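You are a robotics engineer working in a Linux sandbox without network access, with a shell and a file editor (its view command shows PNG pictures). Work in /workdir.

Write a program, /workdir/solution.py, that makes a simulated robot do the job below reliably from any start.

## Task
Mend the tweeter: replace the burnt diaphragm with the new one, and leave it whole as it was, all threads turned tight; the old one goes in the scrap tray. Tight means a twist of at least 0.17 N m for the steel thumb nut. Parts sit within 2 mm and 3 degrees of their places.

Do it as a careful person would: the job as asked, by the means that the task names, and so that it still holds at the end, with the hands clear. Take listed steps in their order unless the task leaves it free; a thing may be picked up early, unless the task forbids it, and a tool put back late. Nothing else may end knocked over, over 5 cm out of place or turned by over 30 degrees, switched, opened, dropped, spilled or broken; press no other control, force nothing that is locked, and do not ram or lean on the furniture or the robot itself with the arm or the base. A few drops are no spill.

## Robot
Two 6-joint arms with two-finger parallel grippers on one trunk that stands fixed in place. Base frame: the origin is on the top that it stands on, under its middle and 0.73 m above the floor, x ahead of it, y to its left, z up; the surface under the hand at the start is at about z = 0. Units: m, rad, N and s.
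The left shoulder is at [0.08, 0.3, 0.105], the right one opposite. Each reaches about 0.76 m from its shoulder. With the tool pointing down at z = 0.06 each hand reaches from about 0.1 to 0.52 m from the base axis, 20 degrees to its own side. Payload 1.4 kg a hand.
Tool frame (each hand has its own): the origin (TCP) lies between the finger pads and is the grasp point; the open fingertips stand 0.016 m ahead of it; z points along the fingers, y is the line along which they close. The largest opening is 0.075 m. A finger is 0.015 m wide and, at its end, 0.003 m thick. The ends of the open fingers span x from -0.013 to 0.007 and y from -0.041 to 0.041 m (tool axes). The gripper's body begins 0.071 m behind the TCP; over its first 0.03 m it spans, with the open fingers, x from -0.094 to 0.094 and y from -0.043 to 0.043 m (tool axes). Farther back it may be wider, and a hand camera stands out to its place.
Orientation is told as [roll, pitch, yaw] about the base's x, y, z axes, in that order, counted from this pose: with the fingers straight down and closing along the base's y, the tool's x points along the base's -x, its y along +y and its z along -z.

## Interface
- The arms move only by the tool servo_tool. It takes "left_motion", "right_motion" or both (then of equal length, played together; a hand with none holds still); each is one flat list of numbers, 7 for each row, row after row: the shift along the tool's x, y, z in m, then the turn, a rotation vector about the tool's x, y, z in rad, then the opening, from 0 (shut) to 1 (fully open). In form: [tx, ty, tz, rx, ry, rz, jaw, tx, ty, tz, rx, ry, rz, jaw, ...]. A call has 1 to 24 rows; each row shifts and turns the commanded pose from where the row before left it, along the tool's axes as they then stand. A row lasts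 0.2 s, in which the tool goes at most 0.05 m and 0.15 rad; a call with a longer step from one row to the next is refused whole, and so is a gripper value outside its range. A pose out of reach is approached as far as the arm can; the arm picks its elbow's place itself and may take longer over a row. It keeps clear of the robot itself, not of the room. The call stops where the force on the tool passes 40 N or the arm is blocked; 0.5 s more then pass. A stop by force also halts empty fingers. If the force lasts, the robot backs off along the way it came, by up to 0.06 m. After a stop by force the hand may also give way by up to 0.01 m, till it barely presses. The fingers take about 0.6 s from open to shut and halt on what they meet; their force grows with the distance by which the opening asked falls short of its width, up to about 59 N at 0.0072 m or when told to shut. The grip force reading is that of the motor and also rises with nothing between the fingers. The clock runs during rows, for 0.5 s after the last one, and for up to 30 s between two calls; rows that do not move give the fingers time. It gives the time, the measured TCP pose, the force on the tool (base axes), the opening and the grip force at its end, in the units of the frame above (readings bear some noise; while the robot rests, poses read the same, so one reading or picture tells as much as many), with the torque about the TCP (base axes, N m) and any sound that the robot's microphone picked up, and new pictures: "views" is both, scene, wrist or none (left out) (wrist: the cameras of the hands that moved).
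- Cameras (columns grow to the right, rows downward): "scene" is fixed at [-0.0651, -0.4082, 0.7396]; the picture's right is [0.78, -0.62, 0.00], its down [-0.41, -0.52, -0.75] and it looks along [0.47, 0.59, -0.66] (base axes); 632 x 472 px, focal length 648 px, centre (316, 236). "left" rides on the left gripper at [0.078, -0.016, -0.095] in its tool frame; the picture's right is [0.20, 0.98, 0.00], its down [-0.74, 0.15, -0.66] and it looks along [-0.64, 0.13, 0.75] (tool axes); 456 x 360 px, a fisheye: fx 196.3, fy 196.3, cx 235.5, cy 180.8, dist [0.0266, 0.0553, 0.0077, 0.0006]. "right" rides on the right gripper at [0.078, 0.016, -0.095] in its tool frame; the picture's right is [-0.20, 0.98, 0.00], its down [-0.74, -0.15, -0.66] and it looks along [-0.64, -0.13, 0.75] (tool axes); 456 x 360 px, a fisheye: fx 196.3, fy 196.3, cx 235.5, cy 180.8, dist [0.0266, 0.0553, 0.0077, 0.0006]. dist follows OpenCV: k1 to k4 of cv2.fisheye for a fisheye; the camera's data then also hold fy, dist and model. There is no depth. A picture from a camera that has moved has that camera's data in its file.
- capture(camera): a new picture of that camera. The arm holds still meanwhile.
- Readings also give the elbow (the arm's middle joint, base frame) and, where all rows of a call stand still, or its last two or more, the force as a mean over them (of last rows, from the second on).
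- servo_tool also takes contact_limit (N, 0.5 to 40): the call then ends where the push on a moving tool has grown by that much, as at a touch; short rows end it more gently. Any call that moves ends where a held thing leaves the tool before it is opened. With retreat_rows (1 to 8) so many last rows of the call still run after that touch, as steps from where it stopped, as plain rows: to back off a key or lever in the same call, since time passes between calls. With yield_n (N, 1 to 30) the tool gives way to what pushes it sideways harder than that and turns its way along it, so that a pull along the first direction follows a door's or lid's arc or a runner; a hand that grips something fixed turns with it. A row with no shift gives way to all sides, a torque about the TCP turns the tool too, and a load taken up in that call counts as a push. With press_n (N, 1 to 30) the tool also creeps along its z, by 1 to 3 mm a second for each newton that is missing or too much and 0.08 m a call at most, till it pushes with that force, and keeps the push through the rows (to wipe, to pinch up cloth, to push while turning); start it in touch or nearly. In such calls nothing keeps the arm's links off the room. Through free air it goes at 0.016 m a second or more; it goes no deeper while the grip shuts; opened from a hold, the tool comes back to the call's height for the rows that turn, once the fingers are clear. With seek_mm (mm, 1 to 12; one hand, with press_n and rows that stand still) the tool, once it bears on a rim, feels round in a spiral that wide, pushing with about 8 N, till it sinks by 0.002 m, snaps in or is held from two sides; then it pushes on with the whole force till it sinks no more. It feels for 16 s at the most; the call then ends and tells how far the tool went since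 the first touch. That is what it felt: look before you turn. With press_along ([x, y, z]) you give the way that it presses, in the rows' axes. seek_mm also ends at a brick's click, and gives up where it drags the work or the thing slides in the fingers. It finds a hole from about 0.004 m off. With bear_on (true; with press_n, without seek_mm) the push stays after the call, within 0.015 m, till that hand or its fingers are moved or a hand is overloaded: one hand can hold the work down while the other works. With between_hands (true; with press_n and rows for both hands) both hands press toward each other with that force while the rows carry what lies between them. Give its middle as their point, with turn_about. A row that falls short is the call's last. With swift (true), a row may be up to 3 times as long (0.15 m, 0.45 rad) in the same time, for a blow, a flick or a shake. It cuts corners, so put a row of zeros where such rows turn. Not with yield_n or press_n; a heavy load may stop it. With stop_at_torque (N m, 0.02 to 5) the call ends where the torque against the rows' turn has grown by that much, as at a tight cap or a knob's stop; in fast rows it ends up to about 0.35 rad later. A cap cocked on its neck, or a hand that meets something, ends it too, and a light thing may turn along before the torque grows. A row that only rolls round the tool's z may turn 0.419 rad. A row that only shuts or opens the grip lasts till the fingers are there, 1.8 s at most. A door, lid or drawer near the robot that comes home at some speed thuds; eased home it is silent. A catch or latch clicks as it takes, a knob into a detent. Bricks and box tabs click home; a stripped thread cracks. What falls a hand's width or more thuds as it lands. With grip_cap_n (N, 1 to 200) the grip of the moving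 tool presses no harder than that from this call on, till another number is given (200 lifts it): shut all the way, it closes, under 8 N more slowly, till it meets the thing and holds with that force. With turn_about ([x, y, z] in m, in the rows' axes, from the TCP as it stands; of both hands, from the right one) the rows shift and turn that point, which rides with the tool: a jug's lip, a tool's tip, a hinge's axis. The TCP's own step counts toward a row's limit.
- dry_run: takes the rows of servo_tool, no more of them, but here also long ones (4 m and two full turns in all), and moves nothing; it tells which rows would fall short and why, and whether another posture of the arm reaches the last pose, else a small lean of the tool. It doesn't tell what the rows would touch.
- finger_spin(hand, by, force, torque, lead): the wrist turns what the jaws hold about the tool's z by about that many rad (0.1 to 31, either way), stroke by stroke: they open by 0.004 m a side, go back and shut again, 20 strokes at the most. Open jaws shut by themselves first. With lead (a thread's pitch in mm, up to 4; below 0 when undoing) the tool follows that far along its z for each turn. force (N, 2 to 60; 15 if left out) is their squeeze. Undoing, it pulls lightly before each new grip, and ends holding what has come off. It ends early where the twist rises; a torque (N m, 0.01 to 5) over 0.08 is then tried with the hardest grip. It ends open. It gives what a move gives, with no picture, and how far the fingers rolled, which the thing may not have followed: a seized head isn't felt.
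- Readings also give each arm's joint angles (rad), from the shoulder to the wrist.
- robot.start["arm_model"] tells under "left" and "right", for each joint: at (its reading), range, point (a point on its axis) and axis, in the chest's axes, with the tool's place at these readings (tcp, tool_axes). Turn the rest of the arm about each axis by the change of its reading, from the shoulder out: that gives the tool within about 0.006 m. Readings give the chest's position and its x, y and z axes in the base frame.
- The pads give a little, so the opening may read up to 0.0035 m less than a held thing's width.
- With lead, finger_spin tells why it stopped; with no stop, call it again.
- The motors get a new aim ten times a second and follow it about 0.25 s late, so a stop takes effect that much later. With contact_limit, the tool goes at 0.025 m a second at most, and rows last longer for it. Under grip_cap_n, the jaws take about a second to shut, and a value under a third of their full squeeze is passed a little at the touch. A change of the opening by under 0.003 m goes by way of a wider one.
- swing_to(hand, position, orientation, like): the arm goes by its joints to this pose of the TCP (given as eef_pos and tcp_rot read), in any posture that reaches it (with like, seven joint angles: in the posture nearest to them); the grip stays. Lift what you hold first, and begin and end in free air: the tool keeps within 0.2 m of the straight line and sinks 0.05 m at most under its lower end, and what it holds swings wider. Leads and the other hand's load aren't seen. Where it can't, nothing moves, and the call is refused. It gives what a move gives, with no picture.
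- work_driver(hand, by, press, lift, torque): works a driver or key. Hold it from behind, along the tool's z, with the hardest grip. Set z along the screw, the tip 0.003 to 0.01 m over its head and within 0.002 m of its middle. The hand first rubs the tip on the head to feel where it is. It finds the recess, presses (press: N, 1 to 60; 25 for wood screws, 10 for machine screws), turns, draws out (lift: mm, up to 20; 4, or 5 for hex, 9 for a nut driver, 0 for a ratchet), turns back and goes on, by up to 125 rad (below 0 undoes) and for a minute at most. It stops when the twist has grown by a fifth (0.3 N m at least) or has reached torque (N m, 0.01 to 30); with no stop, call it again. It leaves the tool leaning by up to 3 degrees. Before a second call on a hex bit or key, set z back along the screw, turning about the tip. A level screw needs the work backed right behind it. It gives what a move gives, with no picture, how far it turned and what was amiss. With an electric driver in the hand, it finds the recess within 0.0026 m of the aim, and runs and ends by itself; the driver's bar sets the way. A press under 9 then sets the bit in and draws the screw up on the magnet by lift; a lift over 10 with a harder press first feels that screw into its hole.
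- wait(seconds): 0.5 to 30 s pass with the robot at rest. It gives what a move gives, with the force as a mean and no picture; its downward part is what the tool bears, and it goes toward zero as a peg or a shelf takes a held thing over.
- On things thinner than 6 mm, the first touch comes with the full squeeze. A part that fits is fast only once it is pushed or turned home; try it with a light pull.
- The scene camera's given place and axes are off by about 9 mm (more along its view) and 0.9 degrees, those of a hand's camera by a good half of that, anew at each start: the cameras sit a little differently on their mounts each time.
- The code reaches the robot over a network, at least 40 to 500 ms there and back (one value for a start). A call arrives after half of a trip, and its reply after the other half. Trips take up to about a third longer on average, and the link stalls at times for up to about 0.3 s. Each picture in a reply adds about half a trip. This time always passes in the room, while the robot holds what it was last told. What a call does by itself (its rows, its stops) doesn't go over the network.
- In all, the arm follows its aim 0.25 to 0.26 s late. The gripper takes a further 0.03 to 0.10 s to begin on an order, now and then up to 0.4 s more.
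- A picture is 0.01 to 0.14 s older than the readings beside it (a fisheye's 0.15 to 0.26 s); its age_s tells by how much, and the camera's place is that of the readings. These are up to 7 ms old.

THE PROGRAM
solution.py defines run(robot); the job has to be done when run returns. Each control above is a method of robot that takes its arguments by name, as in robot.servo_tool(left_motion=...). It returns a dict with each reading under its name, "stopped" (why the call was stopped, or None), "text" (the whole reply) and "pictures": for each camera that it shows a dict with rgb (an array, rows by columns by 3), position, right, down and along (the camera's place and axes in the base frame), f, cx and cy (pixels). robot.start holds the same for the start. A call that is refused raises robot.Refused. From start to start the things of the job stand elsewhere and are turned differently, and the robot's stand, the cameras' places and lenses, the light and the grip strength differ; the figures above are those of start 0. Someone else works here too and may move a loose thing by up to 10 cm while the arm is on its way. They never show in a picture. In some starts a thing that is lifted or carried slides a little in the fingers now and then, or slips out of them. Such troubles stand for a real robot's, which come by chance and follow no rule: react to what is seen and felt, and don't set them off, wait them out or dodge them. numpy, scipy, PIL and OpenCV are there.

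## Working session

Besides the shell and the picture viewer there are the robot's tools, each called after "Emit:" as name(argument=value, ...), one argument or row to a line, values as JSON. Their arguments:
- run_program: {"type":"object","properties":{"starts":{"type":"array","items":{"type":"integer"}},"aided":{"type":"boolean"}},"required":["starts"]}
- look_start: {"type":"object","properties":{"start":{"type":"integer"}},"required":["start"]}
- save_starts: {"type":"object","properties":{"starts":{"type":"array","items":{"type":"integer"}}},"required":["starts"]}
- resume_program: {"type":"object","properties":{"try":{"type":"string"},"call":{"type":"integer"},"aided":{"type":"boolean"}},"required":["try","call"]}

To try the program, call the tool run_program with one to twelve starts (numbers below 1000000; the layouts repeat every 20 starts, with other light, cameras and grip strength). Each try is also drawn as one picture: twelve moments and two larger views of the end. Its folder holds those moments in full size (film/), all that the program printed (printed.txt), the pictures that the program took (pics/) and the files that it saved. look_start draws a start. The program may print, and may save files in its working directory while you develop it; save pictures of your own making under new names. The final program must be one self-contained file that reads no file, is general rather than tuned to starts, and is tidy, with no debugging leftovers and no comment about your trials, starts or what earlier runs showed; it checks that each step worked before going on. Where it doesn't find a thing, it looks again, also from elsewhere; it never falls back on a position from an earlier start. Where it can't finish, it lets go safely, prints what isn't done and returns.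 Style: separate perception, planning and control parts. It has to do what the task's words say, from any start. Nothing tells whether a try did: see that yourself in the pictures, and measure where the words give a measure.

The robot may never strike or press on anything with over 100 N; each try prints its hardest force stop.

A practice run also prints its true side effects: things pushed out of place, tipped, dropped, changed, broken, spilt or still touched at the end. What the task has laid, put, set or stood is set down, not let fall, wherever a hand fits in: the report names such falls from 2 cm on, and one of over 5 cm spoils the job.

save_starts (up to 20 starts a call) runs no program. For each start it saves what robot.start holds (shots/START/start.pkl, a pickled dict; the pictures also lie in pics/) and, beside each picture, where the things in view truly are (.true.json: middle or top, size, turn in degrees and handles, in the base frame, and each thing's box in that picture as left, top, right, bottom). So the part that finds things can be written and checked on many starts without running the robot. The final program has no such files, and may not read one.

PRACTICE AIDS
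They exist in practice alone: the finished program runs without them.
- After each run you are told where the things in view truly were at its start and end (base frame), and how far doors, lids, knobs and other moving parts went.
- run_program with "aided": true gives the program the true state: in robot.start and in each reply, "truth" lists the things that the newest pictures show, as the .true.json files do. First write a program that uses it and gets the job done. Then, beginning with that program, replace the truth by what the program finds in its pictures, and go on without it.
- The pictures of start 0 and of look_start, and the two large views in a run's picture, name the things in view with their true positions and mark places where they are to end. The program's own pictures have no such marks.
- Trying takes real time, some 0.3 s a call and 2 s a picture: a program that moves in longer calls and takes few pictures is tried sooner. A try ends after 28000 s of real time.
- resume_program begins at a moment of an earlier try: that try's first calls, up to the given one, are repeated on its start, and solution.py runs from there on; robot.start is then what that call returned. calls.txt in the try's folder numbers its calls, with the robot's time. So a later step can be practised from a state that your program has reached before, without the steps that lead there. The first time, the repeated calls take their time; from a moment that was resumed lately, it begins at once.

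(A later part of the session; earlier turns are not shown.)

```bash
cd /workdir; sed -n 421,830p src/c_perception.py
```

```text
def beyond_board(board, points):
    """How far points lie outside the board's edge; below zero they lie over it."""
    over = np.abs(carry(inverse(board), points)[..., :2]) - BOARD_HALF + BOARD_CORNER
    return norm(np.maximum(over, 0), -1) + np.minimum(over.max(-1), 0) - BOARD_CORNER


def standout(view, pixels, board, others):
    """How much pixels differ from the plain surface behind them, and where that can be told."""
    points = view.on_level(pixels, BOARD_TOP)
    beyond, free = beyond_board(board, points), view.clear(pixels)
    surfaces = []
    for other in sorted(others, key=lambda thing: (thing.kind is TRAY, -thing.middle[2])):
        covered = other.crossed(view.eye, points)
        if other.kind in (COVER, TRAY):
            surfaces.append(ndimage.binary_erosion(covered, iterations=2, border_value=1) & free)
        free &= ~ndimage.binary_dilation(covered)
    surfaces += [free & (beyond < -0.002), free & (beyond > 0.012) & (beyond < 0.12)]
    red, green, blue = (np.log(view.sample(view.rgb[..., i], pixels) + 8) for i in range(3))
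    hue, shade = np.stack([red - blue, green - (red + blue) / 2], -1), (red + green + blue) / 3
    result = np.zeros(free.shape, np.float32)
    for surface in [surface for surface in surfaces if surface.any()]:
        usual = np.median(hue[surface], axis=0)
        result[surface] = (norm(hue[surface] - usual, -1) / np.clip(norm(usual), 0.3, 0.8)
                           + np.maximum(shade[surface] - np.median(shade[surface]) - 0.25, 0))
    for name in ("red", "yellow"):
        result *= view.sample(view.cues[name][1], pixels) < 0.55
    return np.minimum(result, 1), np.any(surfaces, 0).astype(np.float32)


def steel_look(view, thing, pixels):
    """Which pixels would show a steel thing mirroring the room, and which would not show it at all."""
    eye = carry(inverse(thing.pose), view.eye)
    rays = view.rays(pixels) @ view.pose[:3, :3].T @ thing.pose[:3, :3]
    nearest, bright = np.full(rays.shape[:-1], np.inf), np.zeros(rays.shape[:-1], bool)
    for solid in thing.kind.solids:
        depth, normals = solid.meet(eye, rays)
        mirrored = rays - 2 * (rays * normals).sum(-1, keepdims=True) * normals
        bright = np.where(depth < nearest, mirrored @ thing.pose[2, :3] > 0, bright)
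        nearest = np.minimum(depth, nearest)
    return [np.clip(2 * cv2.GaussianBlur(mask.astype(np.float32), (0, 0), 0.8) - 1, 0, 1)
            for mask in (bright, np.isinf(nearest))]


def match_shape(view, nut, reach, board, others):
    """The middle of a nut that rests near its place as it is turned, and how well its shape fits."""
    scale = view.focal / norm(nut.middle - view.eye)
    size, margin = int(0.023 * scale), int(reach * scale) + 1
    steps = np.arange(-size - margin, size + margin + 1)
    pixels = np.stack(np.meshgrid(steps, steps), -1) + view.project(nut.middle)
    seen, known = standout(view, pixels, board, others)
    seen = np.minimum(seen / max(np.quantile(seen, 1 - 0.25 * (size / len(steps)) ** 2), 0.5), 1)
    bright, beside = steel_look(view, nut, pixels[margin:-margin, margin:-margin])
    misfit = (cv2.matchTemplate((1 - seen) ** 2 * known + 0.7 * (1 - known), bright, cv2.TM_CCORR)
              + cv2.matchTemplate(seen ** 2, beside, cv2.TM_CCORR))
    row, column = np.unravel_index(misfit.argmin(), misfit.shape)
    return (view.on_level(pixels[row + size, column + size], nut.middle[2]),
            1 - misfit.min() / (bright.sum() + 1e-9))


def face_evidence(views, thing):
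    """From -1 to 1: how clearly the views show the sign of the face that should be turned to them."""
    if thing.kind.sign is None:
        return 0.0
    radius, height = thing.kind.sign
    ring, contrasts = placed(thing.pose, circle(radius, height)), []
    for view in views:
        toward = view.eye - ring[:, :3].mean(0)
        if toward @ thing.axis * (1 if height else -1) > 0.3 * norm(toward):
            inner, outer = (view.sample(view.grey, view.project(ring[:, :3] + step * ring[:, 3:6]))
                            for step in (-0.0018, 0.0018))
            contrasts.append(np.median(np.abs(np.log((inner + 8) / (outer + 8)))))
    return np.clip(np.log(np.mean(contrasts) / 0.05 + 1e-9), -1, 1) if contrasts else 0.0


def fit(views, thing, spread, others, windows, marks=(), axes=np.eye(3), pivot=0.0):
    """The thing's pose that fits its outline and marks best, and the share that bears it out.

    `spread` tells how far it may have shifted along and turned about `axes`; it turns about the
    point that lies `pivot` above its foot.
    """
    state, information = np.zeros(6), np.diag(1 / np.square(spread))
    middle = thing.pose @ frame(UP * pivot)
    colour = "dark" if thing.kind in (NUT, TRAY) else thing.kind.colour

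    def pose(x):
        return nudged(middle, np.r_[axes @ x[:3], axes @ x[3:]]) @ frame(-UP * pivot)

    def residuals(x):
        now = pose(x)
        return np.concatenate(
            [((view.project(carry(now, rim[:, :3])) - found) * normals).sum(1)
             for view, rim, found, normals in edges]
            + [view.project(carry(now, point)) - pixel for view, point, pixel in marks])

    for window in windows:
        edges, sought = [], 0
        for view in views:
            outline = view.outline(Thing(thing.kind, pose(state)), others)
            shown, found, normals = view.edges(placed(pose(state), outline), view.cues[colour], window)
            edges.append((view, outline[shown], found, normals))
            sought += max(len(outline), 40 if thing.kind is TRAY else 24)
        count = sum(len(rim) for _, rim, _, _ in edges)
        noise = np.r_[np.full(count, 0.6), np.full(2 * len(marks), 0.3)]
        state = robust_step(residuals, state, np.zeros(6), information, noise, window)[0]
    agree = np.abs(residuals(state)) < 1
    return pose(state), (agree[:count].sum() + 6 * agree[count:].reshape(-1, 2).all(1).sum()) / sought


class Scene:
    """What is known of the board and the things on it, kept up to date from the pictures."""

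    def __init__(self, calibration):
        self.calibration = calibration
        self.board = self.magnet = self.tray = None
        self.things = []
        self.stud_turns = []

    def add(self, kind, pose, carrier=None):
        self.things.append(Thing(kind, pose, carrier))
        return self.things[-1]

    def seat(self, kind, stud=0):
        """The place of a part in the tweeter."""
        if kind is NUT:
            return self.magnet.pose @ frame(STUD_PLACES[stud] + UP * (PLATE_TOP + COVER_TOP))
        return self.magnet.pose @ frame(UP * (CAP_SEAT if kind is CAP else PLATE_TOP))

    def besides(self, thing):
        return [other for other in [self.magnet] + self.things
                if other is not thing and not other.lost]

    def free_studs(self, nut):
        """The studs that no other nut is on."""
        taken = [other.foot for other in self.besides(nut) if other.carrier is self.magnet]
        return [stud for stud in range(3)
                if all(apart(self.seat(NUT, stud)[:3, 3], foot) > 0.01 for foot in taken)]

    def fixed(self):
        """The bodies that make the tweeter's outline."""
        return [self.magnet] + [thing for thing in self.things
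                                if thing.kind is COVER and thing.carrier is self.magnet]

    def ground(self, place):
        """The height of what lies under a place: the tray's floor, the board or the table."""
        tray = self.tray
        if not tray.lost and (np.abs(carry(inverse(tray.pose), place)[:2]) < TRAY_HALF).all():
            return BOARD_TOP + TRAY_WALL
        return BOARD_TOP if beyond_board(self.board, place) < 0 else 0.0

    def observe(self, view, joints, windows=(8, 4, 2.5, 2), tips=False):
        """Gives a picture its true pose, from the edges of the board and the tweeter."""
        fixed = [] if self.magnet.lost else self.fixed()
        loose = [thing for thing in self.besides(None) if thing not in fixed]
        shift = self.calibration.absorb(view, joints, self.board, fixed, loose, windows, tips)
        self.magnet.put(shifted(self.magnet.pose, np.r_[shift, 0]))

    def find_board(self, view, joints):
        """Ties the world to the board. Tells whether the picture shows it."""
        calibration, cue = self.calibration, board_cue(view)
        view.pose = told = calibration.tool(joints) @ calibration.mount()
        board = find_board(view, cue) if cue else None
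        if board is None:
            return False
        calibration.absorb(view, joints, board, [], [], (50, 30, 16, 8), cue=cue)
        board = told @ inverse(view.pose) @ board
        board = upright(*board[:2, 3], BOARD_TOP, yaw_of(board))
        calibration.reset()
        calibration.absorb(view, joints, board, [], [], (50, 30, 16, 8), cue=cue)
        calibration.absorb(view, joints, board, [], [], (4, 2.5, 2))
        if not borne_out(view.board_support):
            calibration.reset()
            return False
        self.board = board
        return True

    def find_tweeter(self, view, joints):
        """Looks for the tweeter, which is closed at first. Tells whether the picture shows it."""
        closed = self.magnet is None or len(self.fixed()) > 1
        yaw = yaw_of(self.board if self.magnet is None else self.magnet.pose)
        loose = [thing for thing in self.things if thing.carrier is not self.magnet]
        level = BOARD_TOP if closed else -0.005
        for place, _ in colour_patches(view, MAGNET, self.board, loose, level):
            pose = upright(*place[:2], BOARD_TOP, yaw)
            body, cover = Thing(MAGNET, pose), Thing(COVER, shifted(pose, UP * PLATE_TOP))
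            before = self.calibration.state, self.calibration.covariance.copy()
            self.calibration.forget(Calibration.TWEETER)
            shift = self.calibration.absorb(view, joints, self.board, [body, cover][:1 + closed],
                                            loose, (22, 14, 8, 4, 2.5, 2))
            if borne_out(view.tweeter_support):
                self.magnet = self.magnet or body
                self.magnet.put(shifted(pose, np.r_[shift, 0]))
                self.magnet.lost = False
                return True
            self.calibration.state, self.calibration.covariance = before
        return False

    def find_studs(self, view):
        """Refines the tweeter's turn from the bores of the nuts that sit on it."""
        top = PLATE_TOP + COVER_TOP + NUT.height
        if not self.stud_turns:
            pixels = [find_mark(view, self.magnet.pose @ frame(UP * top), 0.055, nut_response)]
        else:
            pixels = [find_mark(view, self.magnet.pose @ frame(place + UP * top), 0.008,
                                nut_response) for place in STUD_PLACES]
        for pixel in [pixel for pixel, score in pixels if score > 0.5]:
            place = view.on_level(pixel, BOARD_TOP + top) - self.magnet.foot
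            if abs(norm(place[:2]) - norm(STUD_PLACES[0])) < 0.003:
                known = yaw_of(self.magnet.pose)
                turned = wrap(np.arctan2(place[1], place[0]) - known, STUD_ANGLES[1])
                self.stud_turns.append(known + turned)
        if self.stud_turns:
            self.magnet.put(upright(*self.magnet.foot, np.median(self.stud_turns)))

    def hiders(self, thing):
        """The things that would spoil this one's outline."""
        return [other for other in self.besides(thing) if thing.kind not in (NEW, CAP, BURNT)
                or other.top > thing.top + 0.001 and other.kind not in (MAGNET, TRAY)]

    def match(self, views, thing, reach, free=False):
        """The pose of a resting thing within reach of its place, and the share that bears it out.

        Only a `free` one may also rest higher or lower, or be tilted otherwise, than it is thought to.
        """
        kind = TOPPLED_CAP if thing.kind is CAP and thing.toppled else thing.kind
        others = self.hiders(thing)
        spread = np.r_[2 * reach, 2 * reach, (0.02, 0.3, 0.3) if free else (2e-4, 2e-3, 2e-3), 0.3]
        windows = [window for window in (30, 16) if window < 1600 * reach] + [10, 5, 2.5, 2]
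        if kind is TRAY:
            starts = [(thing.pose @ upright(0, 0, 0, eighths * np.pi / 4), []) for eighths in range(4)]
        elif kind is COVER and thing.carrier is not self.magnet and not thing.toppled:
            pose = fit(views, thing, spread, others, windows, pivot=kind.waist)[0]
            turns = [pose @ upright(0, 0, 0, turned) for turned in (0, 0.7, -0.7)[:1 + 2 * free]]
            starts = [(start, [hole for view in views
                               for hole in find_holes(view, Thing(COVER, start), reach)])
                      for start in turns] + [(pose, [])]
            windows = windows[-3:]
        else:
            starts = [(thing.pose, [])]
        return max((fit(views, Thing(kind, start), spread, others, windows, holes, pivot=kind.waist)
                    for start, holes in starts), key=lambda result: result[1])

    def match_nut(self, views, nut, reach):
        """The pose of a nut that rests near its place as it is thought to, and how well it shows."""
        if abs(nut.axis[2]) > 0.6:
            found = [match_standing(view, nut, reach) for view in views]
        else:
            found = [match_shape(view, nut, reach, self.board, self.besides(nut)) for view in views]
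        middles, scores = np.array([middle for middle, _ in found]), [score for _, score in found]
        discord = max(norm(middles[0] - middles[-1]) - 0.004, 0)
        return shifted(nut.pose, middles.mean(0) - nut.middle), np.mean(scores) - 50 * discord

    def locate(self, view, thing, reach=0.008):
        """The pose of a thing that rests within reach of where it is thought to be, or None."""
        if thing.kind is NUT:
            pose, score = self.match_nut([view], thing, reach)
            return pose if score > 0.45 else None
        pose, support = self.match([view], thing, reach)
        return pose if support > 0.52 else None

    def gauge(self, view, nut, height):
        """The pose of an upright nut whose foot is at a known height, or None."""
        guess = Thing(NUT, shifted(nut.pose, UP * (height - nut.foot[2])))
        pose, score = self.match_nut([view], guess, 0.01)
        return pose if score > 0.12 else None

    def in_hand(self, view, thing, tool):
        """The pose of a held thing, which may have slid or swung between the pads, or None."""
        spread, marks = np.r_[0.001, 0.0005, 0.003, 0.01, 0.05, 0.02], []
        if thing.kind is NUT:
            pixel, score = find_bore(view, thing, 0.016)
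            marks = [(view, UP * NUT.height, pixel)] if score > 0.12 else []
        elif thing.kind is COVER and thing.foot[2] > BOARD_TOP + 0.05:
            marks = find_holes(view, thing, 0.008)
        pose, support = fit([view], thing, spread, self.hiders(thing), (10, 5, 2.5, 2), marks,
                            turn(UP * hand_yaw(tool)), thing.kind.grip[0] + 0.005)
        return pose if support >= (0.2 if thing.kind is NUT else 0.5) else None

    # Seeking what is lost

    def find_on_stud(self, view, nut):
        """Looks for a nut on the studs that no other nut is known to be on."""
        for stud in self.free_studs(nut):
            guess = Thing(NUT, shifted(self.seat(NUT, stud), UP * THREAD_LENGTH / 2))
            if find_bore(view, guess, 0.004)[1] > 0.5:
                nut.put(shifted(guess.pose, UP * THREAD_LENGTH / 2), self.magnet)
                return True
        return False

    def find_in_tray(self, view, thing):
        """Looks in the tray for a patch of the thing's size that is neither tray nor board."""
        cell, height = 0.002, thing.kind.height / 2
        points, pixels = view.plan(shifted(self.tray.pose, UP * (TRAY_WALL + height)), TRAY_HALF, cell)
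        foreign = (view.clear(pixels) & (view.sample(view.cues["yellow"][1], pixels) < 0.45)
                   & (view.sample(view.board, pixels) < 0.5))
        kernel = disc(0.8 * thing.kind.radius, cell)
        share = cv2.filter2D(foreign.astype(np.float32), -1, kernel / kernel.sum(),
                             borderType=cv2.BORDER_CONSTANT)
        if share.max() < 0.75:
            return False
        thing.put(upright(*(points[share > share.max() - 0.05].mean(0) - UP * height)), self.tray)
        return True

    def find_tray(self, view):
        matches = [self.match([view], guess, 0.015) for guess in self.guesses(view, self.tray)]
        pose, support = max(matches, key=lambda result: result[1], default=(None, 0))
        if support > 0.52:
            self.tray.put(pose)
        return support > 0.52

    def find(self, view, thing, joints):
        """Finds what one picture is enough for: the tweeter, the tray, and parts that are on them."""
        if thing is self.magnet:
            return self.find_tweeter(view, joints)
        if thing is self.tray:
            return self.find_tray(view)
        return (thing.kind is NUT and self.find_on_stud(view, thing)
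                or thing.kind is BURNT and self.find_in_tray(view, thing))

    def guesses(self, view, thing, margin=0.0):
        """Where a lost thing may be, the likeliest first. A toppled part may be as it was left."""
        kind, known = thing.kind, self.besides(thing)
        patches = [(np.r_[place[:2], self.ground(place)], score)
                   for place, score in colour_patches(view, kind, self.board, known, margin=margin)]
        if kind is NUT:
            for cover in [other for other in known if other.kind is COVER]:
                level = cover.foot[2] + COVER_TOP
                patches += [(place, score + 0.2) for place, score
                            in colour_patches(view, kind, self.board, known, level, on=cover)]
        elif kind is not TRAY:
            loose = [other for other in known if self.magnet not in (other, other.carrier)]
            for level in (0.025, 0.055):
                patches += colour_patches(view, kind, self.board, loose, level, on=self.magnet)
        patches.sort(key=lambda patch: 2 * max(apart(patch[0], thing.middle), 0.1) - patch[1])
        guesses = [Thing(kind, upright(*place)) for place, _ in patches]
        return [Thing(kind, thing.pose)] + guesses if thing.toppled and kind is not NUT else guesses

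    def identify_nut(self, views, guess):
        """Tells by its shape and its bore whether a nut stands, stands on its head, or lies."""
        others = self.besides(None)

        def match(tilt, yaw, place, reach):
            axes = turn(UP * yaw) @ turn((0, tilt, 0))
            nut = Thing(NUT, resting(NUT, axes, np.r_[place[:2], guess.foot[2]]))
            pose, score = self.match_nut(views, nut, reach)
            nut.put(pose)
            if abs(axes[2, 2]) > 0.6:
                score += np.mean([match_shape(view, nut, 0, self.board, others)[1] for view in views])
            known = any(norm(nut.middle - other.middle) < 0.018 for other in others)
            return 0 if known else score, yaw, nut

        def best(matches):
            return max(matches, key=lambda result: result[0])

        on_foot, on_head = (best(match(tilt, 0, guess.foot, reach) for reach in (0.012, 0.025))
                            for tilt in (0, np.pi))
        if max(on_foot[0], on_head[0]) > 1.15:
            return (on_foot if on_foot[0] > on_head[0] + 0.35 else on_head)[2].pose
        _, yaw, nut = best(match(np.pi / 2, step * np.pi / 8, guess.foot, 0.02) for step in range(16))
        score, _, nut = best(match(np.pi / 2, yaw + step * 0.08, nut.middle, 0.005)
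                             for step in range(-3, 4))
        return nut.pose if score > 0.5 else None

    def identify(self, views, guess):
        """The pose of a thing that two close views show near a guess, however it rests, or None."""
        kind = guess.kind
        if kind is NUT:
            return self.identify_nut(views, guess)

        def support(thing):
            """The height that the thing would rest on."""
            seat = self.seat(kind)[:3, 3]
            return seat[2] if norm(thing.foot - seat) < 0.005 else self.ground(thing.middle)

        def match(axes, credit=0.0):
            start = Thing(kind, resting(kind, axes, np.r_[guess.middle[:2], guess.bottom]))
            pose, share = self.match(views, start, 0.02, free=True)
            thing = Thing(kind, pose)
            over = thing.bottom - support(thing)
            hovers = over > 0.008 and apart(thing.middle, self.magnet.foot) > MAGNET.radius
            credit += 0.15 * face_evidence(views, thing) + 50 * min(over + 0.003, 0) - 0.2 * hovers
            return share + credit, share, thing

        tilts = [np.zeros(3)] + [0.6 * heading(quarters * np.pi / 2) for quarters in range(4)]
        ways_up = (np.eye(3), UPSIDE_DOWN) if kind.sign else (np.eye(3),)
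        matches = [match(turn(tilt) @ way_up) for way_up in ways_up for tilt in tilts]
        matches += [match(guess.pose[:3, :3], 0.1)] if guess.toppled else []
        merit, share, thing = max(matches, key=lambda result: result[0])
        if min(merit, share) < 0.52 or self.magnet.contains(thing.middle):
            return None
        if abs(thing.axis[2]) > 0.98 and thing.bottom < support(thing) + 0.004:
            axes = turn(UP * yaw_of(thing.pose)) @ ways_up[int(thing.upturned)]
            start = Thing(kind, resting(kind, axes, np.r_[thing.middle[:2], support(thing)]))
            level, level_share = self.match(views, start, 0.005)
            if level_share > 0.85 * share:
                return level
        return thing.pose


def borne_out(support):
    agree, sought = support
    return agree >= max(20, 0.5 * sought)
```

```bash
cd /workdir; cat src/d_planning.py src/e_control.py
```

```text
# ---------------------------------------------------------------------------------------------
# Planning
# ---------------------------------------------------------------------------------------------

def grip_pose(kind, pose, yaw, lean):
    """The tool's pose for holding a thing that has the given pose; `yaw` counts in the world."""
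    tips, depth = kind.grip
    hand = hand_pose((0, 0, 0), yaw - yaw_of(pose), lean) @ frame((0.002, 0, -depth))
    return pose @ shifted(hand, UP * (tips - carry(hand, FINGERTIP * (1, 0, 1))[2]))


def lowest(hand):
    return carry(hand, HAND_CORNERS)[:, 2].min()


def tip_grip_pose(thing, yaw, lean):
    """The tool's pose for holding a thing by its widest part with the fingertips, however it rests."""
    hand = hand_pose(carry(thing.pose, UP * thing.kind.waist), yaw, lean) @ frame((0.001, 0, -0.009))
    return shifted(hand, UP * max(thing.bottom - lowest(hand), 0))


def wall_grip_pose(cover, yaw, lean, side):
    """The tool's pose for pinching the wall of the upturned cover, to the hand's left or right."""
    rim = cover.pose @ frame(axes=UPSIDE_DOWN)
    yaw -= yaw_of(rim)
    wall = side * (COVER.radius - COVER_WALL / 2) * heading(yaw + np.pi / 2)
    return rim @ hand_pose(wall, yaw, lean) @ frame((0.001, 0, -0.005))


def low_hand(direction, side):
    """A tool pose with the fingers pointing low along a direction, one above the other."""
    tilt = turn(1.08 * np.cross(heading(direction), UP))
    return frame(axes=tilt) @ hand_pose((0, 0, 0), direction + side * np.pi / 2)


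def edge_grip_pose(cover, direction, side):
    """The tool's pose for bringing one finger under the edge of the upturned cover, and one over it."""
    hand, inward = low_hand(direction, side), np.cross(np.cross(cover.axis, heading(direction)), cover.axis)
    edge = carry(cover.pose, UP * COVER_TOP) - COVER.radius * inward / norm(inward)
    over = np.sign(hand[2, 1]) * (loose_opening(COVER_TOP) / 2 - 0.0035)
    return shifted(hand, edge) @ frame((0.001, over, -0.001))


def between_pads(hand):
    """The pose of the upturned cover when it lies along the pads of a low hand."""
    upper = np.sign(hand[2, 1])
    return hand @ frame((0, upper * COVER_TOP / 2, COVER.radius), turn((upper * np.pi / 2, 0, 0)))


def is_low(hand):
    return abs(hand[2, 1]) > 0.7


def grip_width(thing, hand):
    if thing.kind is COVER and thing.toppled:
        return COVER_TOP if is_low(hand) else COVER_WALL
    return thing.kind.width


def tipping_leans(thing):
    """The leans from which the hand can turn a toppled thing up by a quarter, the best first."""
    if thing.kind is NUT:
        return -0.7, -0.55, -0.4
    return (-0.78, -0.7) if thing.upturned else (-0.7, -0.4, -0.1)


def way_out(thing, hand):
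    """The direction in which the fingers leave a thing, and how far they go to be clear of it."""
    if is_low(hand) or thing.kind is COVER and thing.toppled:
        return -hand[:3, 2], 0.03
    return UP, thing.top - carry(hand, FINGERTIP * (1, 0, 1))[2] + 0.005


def held_askew(thing):
    """Whether a thing is held at such a slant that it cannot be set down the usual way."""
    return thing.local[2, 2] > -np.cos(0.7)


def held_well(thing):
    """Whether a part is held so that it can be put into the tweeter."""
    lean = hand_lean(inverse(thing.local))
    return min(thing.kind.leans) - 0.08 < lean < max(thing.kind.leans) + 0.08


def loose_opening(width):
    """The opening with which the fingers come to a thing of this width, and leave it."""
    return min(width + 0.012, MAX_OPENING)


def clearance(hand, jaws, points):
    """How far the hand with these jaws stays from the points that it does not pass over."""
    higher = carry(inverse(hand), points[points[:, 2] > lowest(hand) + 0.001])
    return min(solid.distance(higher).min(initial=1.0) for solid in jaws + [PALM, CAMERA, WRIST])


class Planner:
    """Chooses grips, resting places, lookouts and ways."""

    def __init__(self, scene):
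        self.scene, self.calibration = scene, scene.calibration
        self.linkage = scene.calibration.linkage
        self.failed_grips = []

    def room(self, hand):
        """How far the joints are from their limits at this pose."""
        start = self.linkage.home.copy()
        start[0] = self.linkage.bearing(hand[:3, 3])
        return self.calibration.joints(hand, start)[1]

    def reachable(self, hand):
        """The pose with the fingers leaning outward as far as the arm needs to get there."""
        axis = np.cross(heading(self.linkage.bearing(hand[:3, 3])), UP)
        for _ in range(12):
            if self.room(hand) > 0.01 or hand[2, 2] > -0.6:
                break
            hand = nudged(hand, np.r_[0, 0, 0, 0.05 * axis])
        return hand

    def yaw(self, hand):
        """The hand's heading, counted so that it runs on evenly over the wrist's range."""
        bearing = self.linkage.bearing(hand[:3, 3])
        return bearing + wrap(hand_yaw(hand) - bearing)

    def obstacles(self, ignoring):
        """Points on the things, on the arm's own stand, and on a fence behind and beside the board."""
        stand = [circle(0.065, z, self.linkage.points[0][:2])[:, :3] for z in (0.05, 0.1, 0.15)]
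        (deep, wide), heights = BOARD_HALF, np.arange(0, 0.25, 0.03)
        fence = [(deep + 0.02 + 0.6 * z, y, z) for z in heights for y in np.arange(-wide, wide, 0.03)]
        fence += [(x, wide, z) for z in heights[1:] for x in np.arange(-deep - 0.1, deep + 0.1, 0.03)]
        things = [thing.points for thing in self.scene.besides(ignoring)]
        return np.vstack(stand + things + [carry(self.scene.board, fence)])

    def best(self, choices, costs, opening, ignoring):
        """Of several choices, the one with the most room for hand and joints at the least cost.

        A choice is a tool pose, or several that all have to work; the first of them is given.
        """
        points, jaws = self.obstacles(ignoring), fingers(opening)

        def ease(hand):
            swing = abs(self.yaw(hand) - self.linkage.bearing(hand[:3, 3]))
            free = clearance(hand, jaws, points)
            return 100 * min(free, 0.012) + 400 * min(free, 0) - 0.1 * swing

        choices = [np.reshape(hands, (-1, 4, 4)) for hands in choices]
        scores = [min(map(ease, hands)) - cost for hands, cost in zip(choices, costs)]
        best, best_score = None, -np.inf
        for index in np.argsort(scores)[::-1]:
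            if scores[index] < best_score:
                break
            room = min(self.room(shifted(hand, UP * height))
                       for hand in choices[index] for height in (0, 0.03))
            score = scores[index] + 2 * min(room - 0.15, 0)
            if room > 0 and score > best_score:
                best, best_score = choices[index][0], score
        if best is None:
            raise Trouble("its place is out of reach")
        return best

    def yaws(self, pose):
        """Headings of the hand, in steps that include those of the studs."""
        first, step = yaw_of(self.scene.magnet.pose), np.pi / 12
        first += step * np.round((self.linkage.bearing(pose[:3, 3]) - first) / step)
        return first + step * np.arange(-7, 8)

    def grip(self, thing):
        """The tool's pose for taking a thing; if possible not one that has just failed."""
        grips = self.upturned_grips if thing.kind is COVER else self.tipping_grips
        hands, costs = zip(*(grips(thing) if thing.toppled else self.usual_grips(thing)))
        costs = [cost + sum(norm(gap(hand, failed) * np.repeat((20, 1), 3)) < 0.3
                            for failed in self.failed_grips) for hand, cost in zip(hands, costs)]
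        return self.best(hands, costs, loose_opening(thing.kind.width), thing)

    def usual_grips(self, thing):
        """Tool poses for taking a thing that is the right way up, each with its cost.

        The cover is best taken so that two holes show. A nut that is hemmed in is taken from the side.
        """
        kind = thing.kind
        leans = [(lean, 0.2 * rank) for rank, lean in enumerate((0.2, 0.4, 0.0, 0.6, -0.2, -0.4))]
        if thing.axis[2] > 0.98:
            leans = ([(lean, 0.2 * rank) for rank, lean in enumerate(kind.leans)]
                     + [(lean, cost + 1.5) for lean, cost in leans[1:5]])
        for yaw in self.yaws(thing.pose):
            turned = abs(wrap(yaw - yaw_of(thing.pose), STUD_ANGLES[1])) if kind is COVER else 0
            for lean, cost in leans:
                hand = grip_pose(kind, thing.pose, yaw, lean)
                if -0.5 < hand_lean(hand) < 0.7:
                    yield hand, cost + turned + 3 * abs(hand[2, 1])
            if kind is NUT:
                yield tip_grip_pose(thing, yaw, 0.8), 1.5

    def tipping_grips(self, thing):
        """Tool poses for taking a toppled thing; those cost least from which it can be turned up."""
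        kind, along = thing.kind, np.arctan2(thing.axis[1], thing.axis[0])
        turning = [(lean, 0.3 * rank) for rank, lean in enumerate(tipping_leans(thing))]
        moving = [(lean, 2 + 0.5 * abs(lean - 0.2)) for lean in (-0.1, 0.2, 0.5, 0.8)]
        if thing.upturned:
            yaws = [(yaw, turning + moving) for yaw in self.yaws(thing.pose)]
        elif kind is NUT:
            yaws = [(along, turning)] + [(along + i * np.pi / 2, moving) for i in range(4)]
            yaws += [(yaw, [(lean, cost + 1) for lean, cost in moving]) for yaw in self.yaws(thing.pose)]
        else:
            yaws = [(along, turning), (along, moving), (along + np.pi, moving)]
        return [(tip_grip_pose(thing, yaw, lean), cost) for yaw, leans in yaws for lean, cost in leans]

    def upturned_grips(self, cover):
        """Tool poses for taking the upturned cover: by its edge to turn it, or by its wall to move it."""
        yaws, ground = self.yaws(cover.pose), self.scene.ground(cover.middle)
        edges = [edge_grip_pose(cover, yaw, side) for yaw in yaws[2:-2] for side in (1, -1)]
        walls = [(wall_grip_pose(cover, yaw, lean, side), lean)
                 for yaw in yaws for lean in (0.1, 0.45) for side in (1, -1)]
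        return ([(hand, 0.0) for hand in edges if hand[2, 3] > ground + 0.028]
                + [(hand, 2 + lean + 3 * abs(hand[2, 1])) for hand, lean in walls])

    def landing(self, thing, place, alike=False):
        """The pose in which a held thing comes to a place; if `alike`, turned by thirds only."""
        in_hand = hand_yaw(thing.carrier.pose) - yaw_of(thing.pose)
        yaws = yaw_of(place) + STUD_ANGLES if alike else self.yaws(place) - in_hand
        hands = [upright(*place[:3, 3], yaw) @ inverse(thing.local) for yaw in yaws]
        opening = loose_opening(thing.kind.width)
        return self.best(hands, np.zeros(len(hands)), opening, thing) @ thing.local

    def spare_room(self, thing, places):
        """How far a thing would be from the others at each of these places."""
        return np.min([apart(places, other.middle) - other.kind.radius - thing.kind.radius
                       - (0.015 if other.kind in (NEW, MAGNET) else 0)
                       for other in self.scene.besides(thing)], axis=0)

    def free_places(self, thing, step):
        """Places on the board within easy reach, and the room that a thing would have at each."""
        x, y = (np.arange(-half, half, step) for half in BOARD_HALF - thing.kind.radius - 0.02)
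        places = carry(self.scene.board, [(a, b, 0) for a in x for b in y])
        stretch = apart(places, self.linkage.points[0])
        places = places[(stretch > 0.2) & (stretch < 0.42)]
        return places, self.spare_room(thing, places)

    def parking(self, thing):
        """The pose in which a held thing is set down, near the tweeter and with room round it."""
        if thing.kind is COVER and thing.local[2, 2] > -0.3:
            return self.turning_place(thing)
        if held_askew(thing):
            return self.tipping_place(thing)
        places, room = self.free_places(thing, 0.01)
        cost = apart(places, self.scene.magnet.foot) + 10 * np.maximum(0.035 - room, 0)
        return self.landing(thing, upright(*places[cost.argmin()]))

    def tipping_place(self, thing):
        """The pose in which a thing that is held askew is put down.

        It is turned up by a quarter if the grip allows that, and so placed that the next grip will.
        """
        kind, to_hand = thing.kind, inverse(thing.local)

        def held(lean, yaw=0.0, place=np.zeros(3)):
            """The thing on a place, or as near over it as the hand allows."""
            pose = resting(kind, (hand_pose(place, yaw, lean) @ thing.local)[:3, :3], place)
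            return Thing(kind, shifted(pose, UP * max(place[2] + 0.001 - lowest(pose @ to_hand), 0)))

        def quarters(lean):
            return np.arccos(np.clip(held(lean).axis[2], -1, 1)) / (np.pi / 2)

        def cost(lean):
            left, fall = round(quarters(lean)), held(lean).bottom
            # A disc on its edge had better lean to the side to which it may fall.
            askew = abs(quarters(lean) - left + (0.05 if left == 1 and kind in (CAP, NEW) else 0))
            unsure = askew > (0.25 if kind is NUT else 0.08 if left == 1 else 0.45)
            return left + askew + 0.02 * abs(lean - 0.2) + 20 * fall + 3 * unsure + 9 * (fall > 0.012)

        lean = min(np.arange(-0.7, 0.91, 0.05), key=cost)
        left, axis = round(quarters(lean)), held(lean).axis
        own = np.arctan2(axis[1], axis[0]) if left == 1 else 0.0
        # The farther back the next grip leans, the more the wrist needs the hand turned aside.
        sequels = [(0.45 - 1.15 * back + more, back, 0.3 * rank)
                   for rank, back in enumerate(tipping_leans(held(lean))) for more in (0, 0.45)[:left]]
        if not left:
            sequels = [(aside, kind.leans[0], 0) for aside in (0.3, 0.9, 1.5)]
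        choices, costs = [], []
        for place, room in zip(*self.free_places(thing, 0.02)):
            yaws = self.yaws(upright(*place))
            swings = yaws - self.linkage.bearing(place)
            for aside, next_lean, extra in sequels if room > 0.01 else []:
                for yaw in yaws[[np.abs(swings - aside).argmin(), np.abs(swings + aside).argmin()]]:
                    put = held(lean, yaw - own, place)
                    choices.append([put.pose @ to_hand, tip_grip_pose(put, yaw, next_lean)])
                    costs.append(extra + apart(place, thing.foot) + 20 * max(0.035 - room, 0))
        return self.best(choices, costs, loose_opening(kind.width), thing) @ thing.local

    def turning_place(self, cover):
        """The pose in which the cover that was found upturned is put down.

        Held by its edge, it is turned over if there is room. Else it goes where that can be done next.
        """
        by_edge, to_hand = abs(cover.local[1, 2]) > 0.7, inverse(cover.local)
        lean, choices, costs = hand_lean(frame(axes=UPSIDE_DOWN) @ to_hand), [], []
        for place, room in zip(*self.free_places(cover, 0.025)):
            for yaw, side in product(self.yaws(upright(*place))[2:-2] if room > 0.005 else [], (1, -1)):
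                hand = low_hand(yaw, side) if by_edge else hand_pose(place, yaw, lean)
                put = Thing(COVER, resting(COVER, (hand @ cover.local)[:3, :3], place))
                sequel = [] if by_edge else [edge_grip_pose(put, yaw, side)]
                choices.append([put.pose @ to_hand] + sequel)
                costs.append(2 * put.toppled + apart(place, cover.foot) + 20 * max(0.03 - room, 0))
        return self.best(choices, costs, loose_opening(COVER_TOP), cover) @ cover.local

    def into_tray(self, thing, tray):
        """The tool's pose for laying a thing in the tray, leaning as little as the reach allows."""
        floor, hands, costs = shifted(tray.pose, UP * (TRAY_WALL + 0.0015)), [], []
        for lean in np.arange(0.15, 0.9, 0.1):
            for yaw in self.yaws(floor)[3:-3]:
                hands.append(grip_pose(thing.kind, floor, yaw, lean))
                costs.append(lean)
        return self.best(hands, costs, loose_opening(thing.kind.width), thing)

    def route(self, start, goal, load):
        """Tool poses that lead up, across over everything, and down to the goal."""
        hanging = HAND_CORNERS
        if load:
            hanging = np.vstack([hanging, carry(load.local, load.kind.points)])
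        sweep = 0.09 + 0.15 * (1 + max(start[2, 2], goal[2, 2]))
        # What is lost may lie where it was left, or on top of anything else.
        unseen = max([0] + [thing.kind.height for thing in self.scene.things if thing.lost])
        others = [(thing.middle, thing.kind.radius + sweep, thing.top + unseen * (not thing.lost))
                  for thing in [self.scene.magnet] + self.scene.things if thing is not load]
        turned = self.yaw(goal) - self.yaw(start)
        step = gap(nudged(goal, np.r_[0, 0, 0, 0, 0, -turned]), start)
        count = int(max(norm(step[:3]) / 0.03, (abs(turned) + norm(step[3:])) / 0.14)) + 1
        poses = [nudged(nudged(start, step * share), np.r_[0, 0, 0, 0, 0, turned * share])
                 for share in np.linspace(0, 1, count + 1)]
        lifts = []
        for pose in poses:
            tops = [top for middle, reach, top in others if apart(middle, pose[:3, 3]) < reach]
            level = max([BOARD_TOP + COVER.height + unseen] + tops) + 0.012
            lifts.append(max(level - carry(pose, hanging)[:, 2].min(), 0))
        lifts = ndimage.maximum_filter1d(lifts, 3)
        return [self.reachable(shifted(pose, UP * lift)) for pose, lift in zip(poses, lifts)] + [goal]

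    def stroke_range(self, nut):
        """The headings between which the hand can turn a nut."""
        ends = []
        for way in (-1, 1):
            yaw = self.linkage.bearing(nut.foot)
            while self.room(shifted(grip_pose(NUT, nut.pose, yaw + way * 0.05, NUT.leans[0]),
                                    UP * 0.012)) > 0.03:
                yaw += way * 0.05
            ends.append(yaw)
        return ends

    def overviews(self):
        """Tool poses from which the camera sees the bench in front of the robot."""
        return [hand_pose((0.24, 0.2, 0.19), -0.4, 0.3), hand_pose((0.27, 0.08, 0.19), -0.7, 0.3),
                hand_pose((0.28, 0.26, 0.18), 0.2, 0.25), hand_pose((0.33, -0.02, 0.17), -0.9, 0.45)]

    def survey(self):
        """Tool poses round the tweeter, varied enough to teach the calibration."""
        stations = (((-0.02, 0.12, 0.135), 0.0), ((-0.02, 0.1, 0.13), 0.9), ((-0.04, 0.2, 0.12), 0.3),
                    ((-0.02, 0.04, 0.125), 0.7), ((-0.02, 0.03, 0.125), -0.7),
                    ((-0.02, 0.05, 0.125), -2.0), ((-0.06, 0.15, 0.085), -1.2))
        return [hand_pose(self.scene.magnet.foot + offset, yaw, 0.1) for offset, yaw in stations]

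    def lookouts(self, thing):
        """Tool poses for seeking a thing: first round the place where it was, then farther off."""
        place, bearing = thing.middle, self.linkage.bearing(thing.middle)
        height = 0.16 if apart(place, self.scene.magnet.foot) < 0.12 or thing.top > 0.1 else 0.14
        near = [hand_pose(np.r_[place[:2], height] - 0.02 * heading(bearing + turned),
                          bearing + turned, 0.25) for turned in (0, 1.3, -1.3)]
        points, jaws = self.obstacles(thing), fingers(MAX_OPENING)
        return [hand for hand in near
                if self.room(hand) > 0 and clearance(hand, jaws, points) > 0] + self.overviews()

    def closeups(self, thing):
        """Two tool poses that give the camera a near and free view of a thing from different sides.

        Where there is no room right over the thing, they lie nearer to the tweeter.
        """
        place, others = thing.middle, self.scene.besides(thing)
        points, jaws = self.obstacles(thing), fingers(MAX_OPENING)
        height = max([place[2] + 0.085] + [other.top + 0.035 for other in others + [thing]
                                           if apart(other.middle, place) < other.kind.radius + 0.08])
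        for share in (0, 0.12, 0.25):
            over, options = np.r_[(place + share * (self.scene.magnet.foot - place))[:2], height], []
            for yaw in self.yaws(thing.pose):
                hand = self.reachable(hand_pose(over + 0.02 * heading(yaw), yaw, 0.1))
                eye = (hand @ self.calibration.mount())[:3, 3]
                hidden = np.min([other.depth(eye, thing.points) for other in others], 0) < 0.95
                if self.room(hand) > 0 and clearance(hand, jaws, points) > 0.01:
                    swing = abs(yaw - self.linkage.bearing(place))
                    options.append((yaw, 3 * hidden.mean() + 0.2 * swing ** 2 + hand[2, 2], hand))
            pairs = [(0.7 * abs(second[0] - first[0] - 1.8) + first[1] + second[1], first[2], second[2])
                     for first in options for second in options if second[0] > first[0] + 1]
            if pairs:
                return min(pairs, key=lambda pair: pair[0])[1:]
        return ()


# ---------------------------------------------------------------------------------------------
# Control
# ---------------------------------------------------------------------------------------------

class Arm:
    """Moves the left arm. All poses are true ones; the calibration turns them into readings.

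    `load` is the thing that it carries, `width` that of what the fingers hold or are about to.
    """

    def __init__(self, robot, calibration):
        self.robot, self.calibration, self.linkage = robot, calibration, calibration.linkage
        self.load, self.width = None, 0.0
        self.note(robot.start)
        self.command, self.asked = self.read, MAX_OPENING

    def note(self, reply):
        axes = Rotation.from_euler("xyz", reply["left_tcp_rot"]).as_matrix() @ UPSIDE_DOWN
        self.read = frame(reply["left_eef_pos"], axes)
        told = np.array(reply["left_joint angles"])[self.linkage.used]
        self.joints = self.linkage.solve(self.read, told)[0]
        self.opening, self.grip_force = reply["left_opening"], reply["left_grip_force"]
        self.torque = reply["left_ft_torque"][2]
        self.refresh()

    def refresh(self):
        self.pose = self.calibration.tool(self.joints)

    @property
    def aim(self):
        """Where the tool would be if it followed its command exactly."""
        return self.calibration.tool(self.linkage.solve(self.command, self.joints)[0])

    def holds(self):
        """Whether the fingers are shut on something as wide as what they were to take."""
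        return self.grip_force > 5 and abs(self.opening - self.width) < min(0.005, 0.8 * self.width)

    def play(self, steps, **options):
        """Plays steps of a pose, or None to stand still, and an opening. Tells why it stopped."""
        limit = 0.44 if options.get("swift") else 0.149
        joints, command, rows = self.joints, self.command, []
        for pose, opening in steps:
            goal = command
            if pose is not None:
                joints = self.calibration.joints(pose, joints)[0]
                if norm(gap(pose, self.calibration.tool(joints))[:3]) > 0.008:
                    raise Trouble("the way leads out of the arm's reach")
                goal = self.linkage.chain(joints)[0]
            for following in between(command, goal, 0.049, limit):
                step, command = inverse(command) @ following, following
                rows.append(np.r_[step[:3, 3], turn_vector(step[:3, :3]), opening / MAX_OPENING])
        self.command, self.asked = command, steps[-1][1]
        for first in range(0, len(rows), 24):
            try:
                reply = self.robot.servo_tool(
                    left_motion=np.ravel(rows[first:first + 24]).tolist(), **options)
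            except self.robot.Refused as refusal:
                self.command = self.read
                raise Trouble(f"the arm refused to move: {refusal}") from refusal
            self.note(reply)
            if reply["stopped"]:
                self.command = self.read
                return reply["stopped"]
            if "out of reach" in reply["text"]:
                self.command = self.read
                self.calibration.spare_wrist()
                return "out of reach"
        return None

    def move(self, *poses, pace=0.03, opening=None):
        """Takes the command through poses; a new opening is taken up after the first of them."""
        steps, start, asked = [], self.aim, self.asked
        for pose in poses:
            steps += [(step, asked) for step in between(start, pose, pace, 0.14)]
            start, asked = pose, opening or asked
        stopped = self.play(steps + [(None, asked)])
        if self.load and not self.holds():
            raise Trouble("it slipped from the fingers")
        if stopped:
            raise Trouble("the arm was stopped on its way")

    def approach(self, target, pace=0.01):
        """Moves the command by what the tool lacks to the target, which makes up for its sag."""
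        self.move(nudged(self.aim, gap(target, self.pose)), pace=pace)

    def descend(self, target, heights, way=UP):
        """Brings the tool to a pose in steps from one side, always making up for most of what it is off.

        It never turns back on the way, so the joints' friction keeps its sense.
        """
        above = gap(self.pose, target)[:3] @ way
        for height in heights:
            off = 0.7 * gap(shifted(target, way * above), self.pose)
            back = max(off[:3] @ way - (above - height) / 2, 0)
            self.move(shifted(nudged(self.aim, off), way * (height - above - back)), pace=0.006)
            above = height

    def settle(self, target, tolerance=0.001):
        """Brings the tool itself, not only its command, to the target."""
        for _ in range(3):
            error = gap(target, self.pose)
            if norm(error[:2]) < tolerance and abs(error[2]) < 0.0012 and norm(error[3:]) < 0.015:
                break
            self.approach(target)

    def set_fingers(self, opening):
        self.play([(None, opening)] * 2)

    def squeeze(self, by):
        self.set_fingers(max(self.width - by, 0))

    def release(self):
        self.set_fingers(max(self.asked, loose_opening(self.width)))

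    def lower(self):
        """Lowers the tool straight down till it touches something."""
        self.play([(shifted(self.aim, UP * (0.01 - self.aim[2, 3])), self.asked)], contact_limit=10)

    def picture(self):
        picture = self.robot.capture(camera="left")["pictures"]["left"]
        return View(picture, self.opening, self.calibration.mount())

    def stow_other_arm(self):
        """Draws the idle right hand back and aside."""
        self.robot.servo_tool(right_motion=[0.03, -0.012, -0.008, 0, 0, 0, 1] * 4)
```

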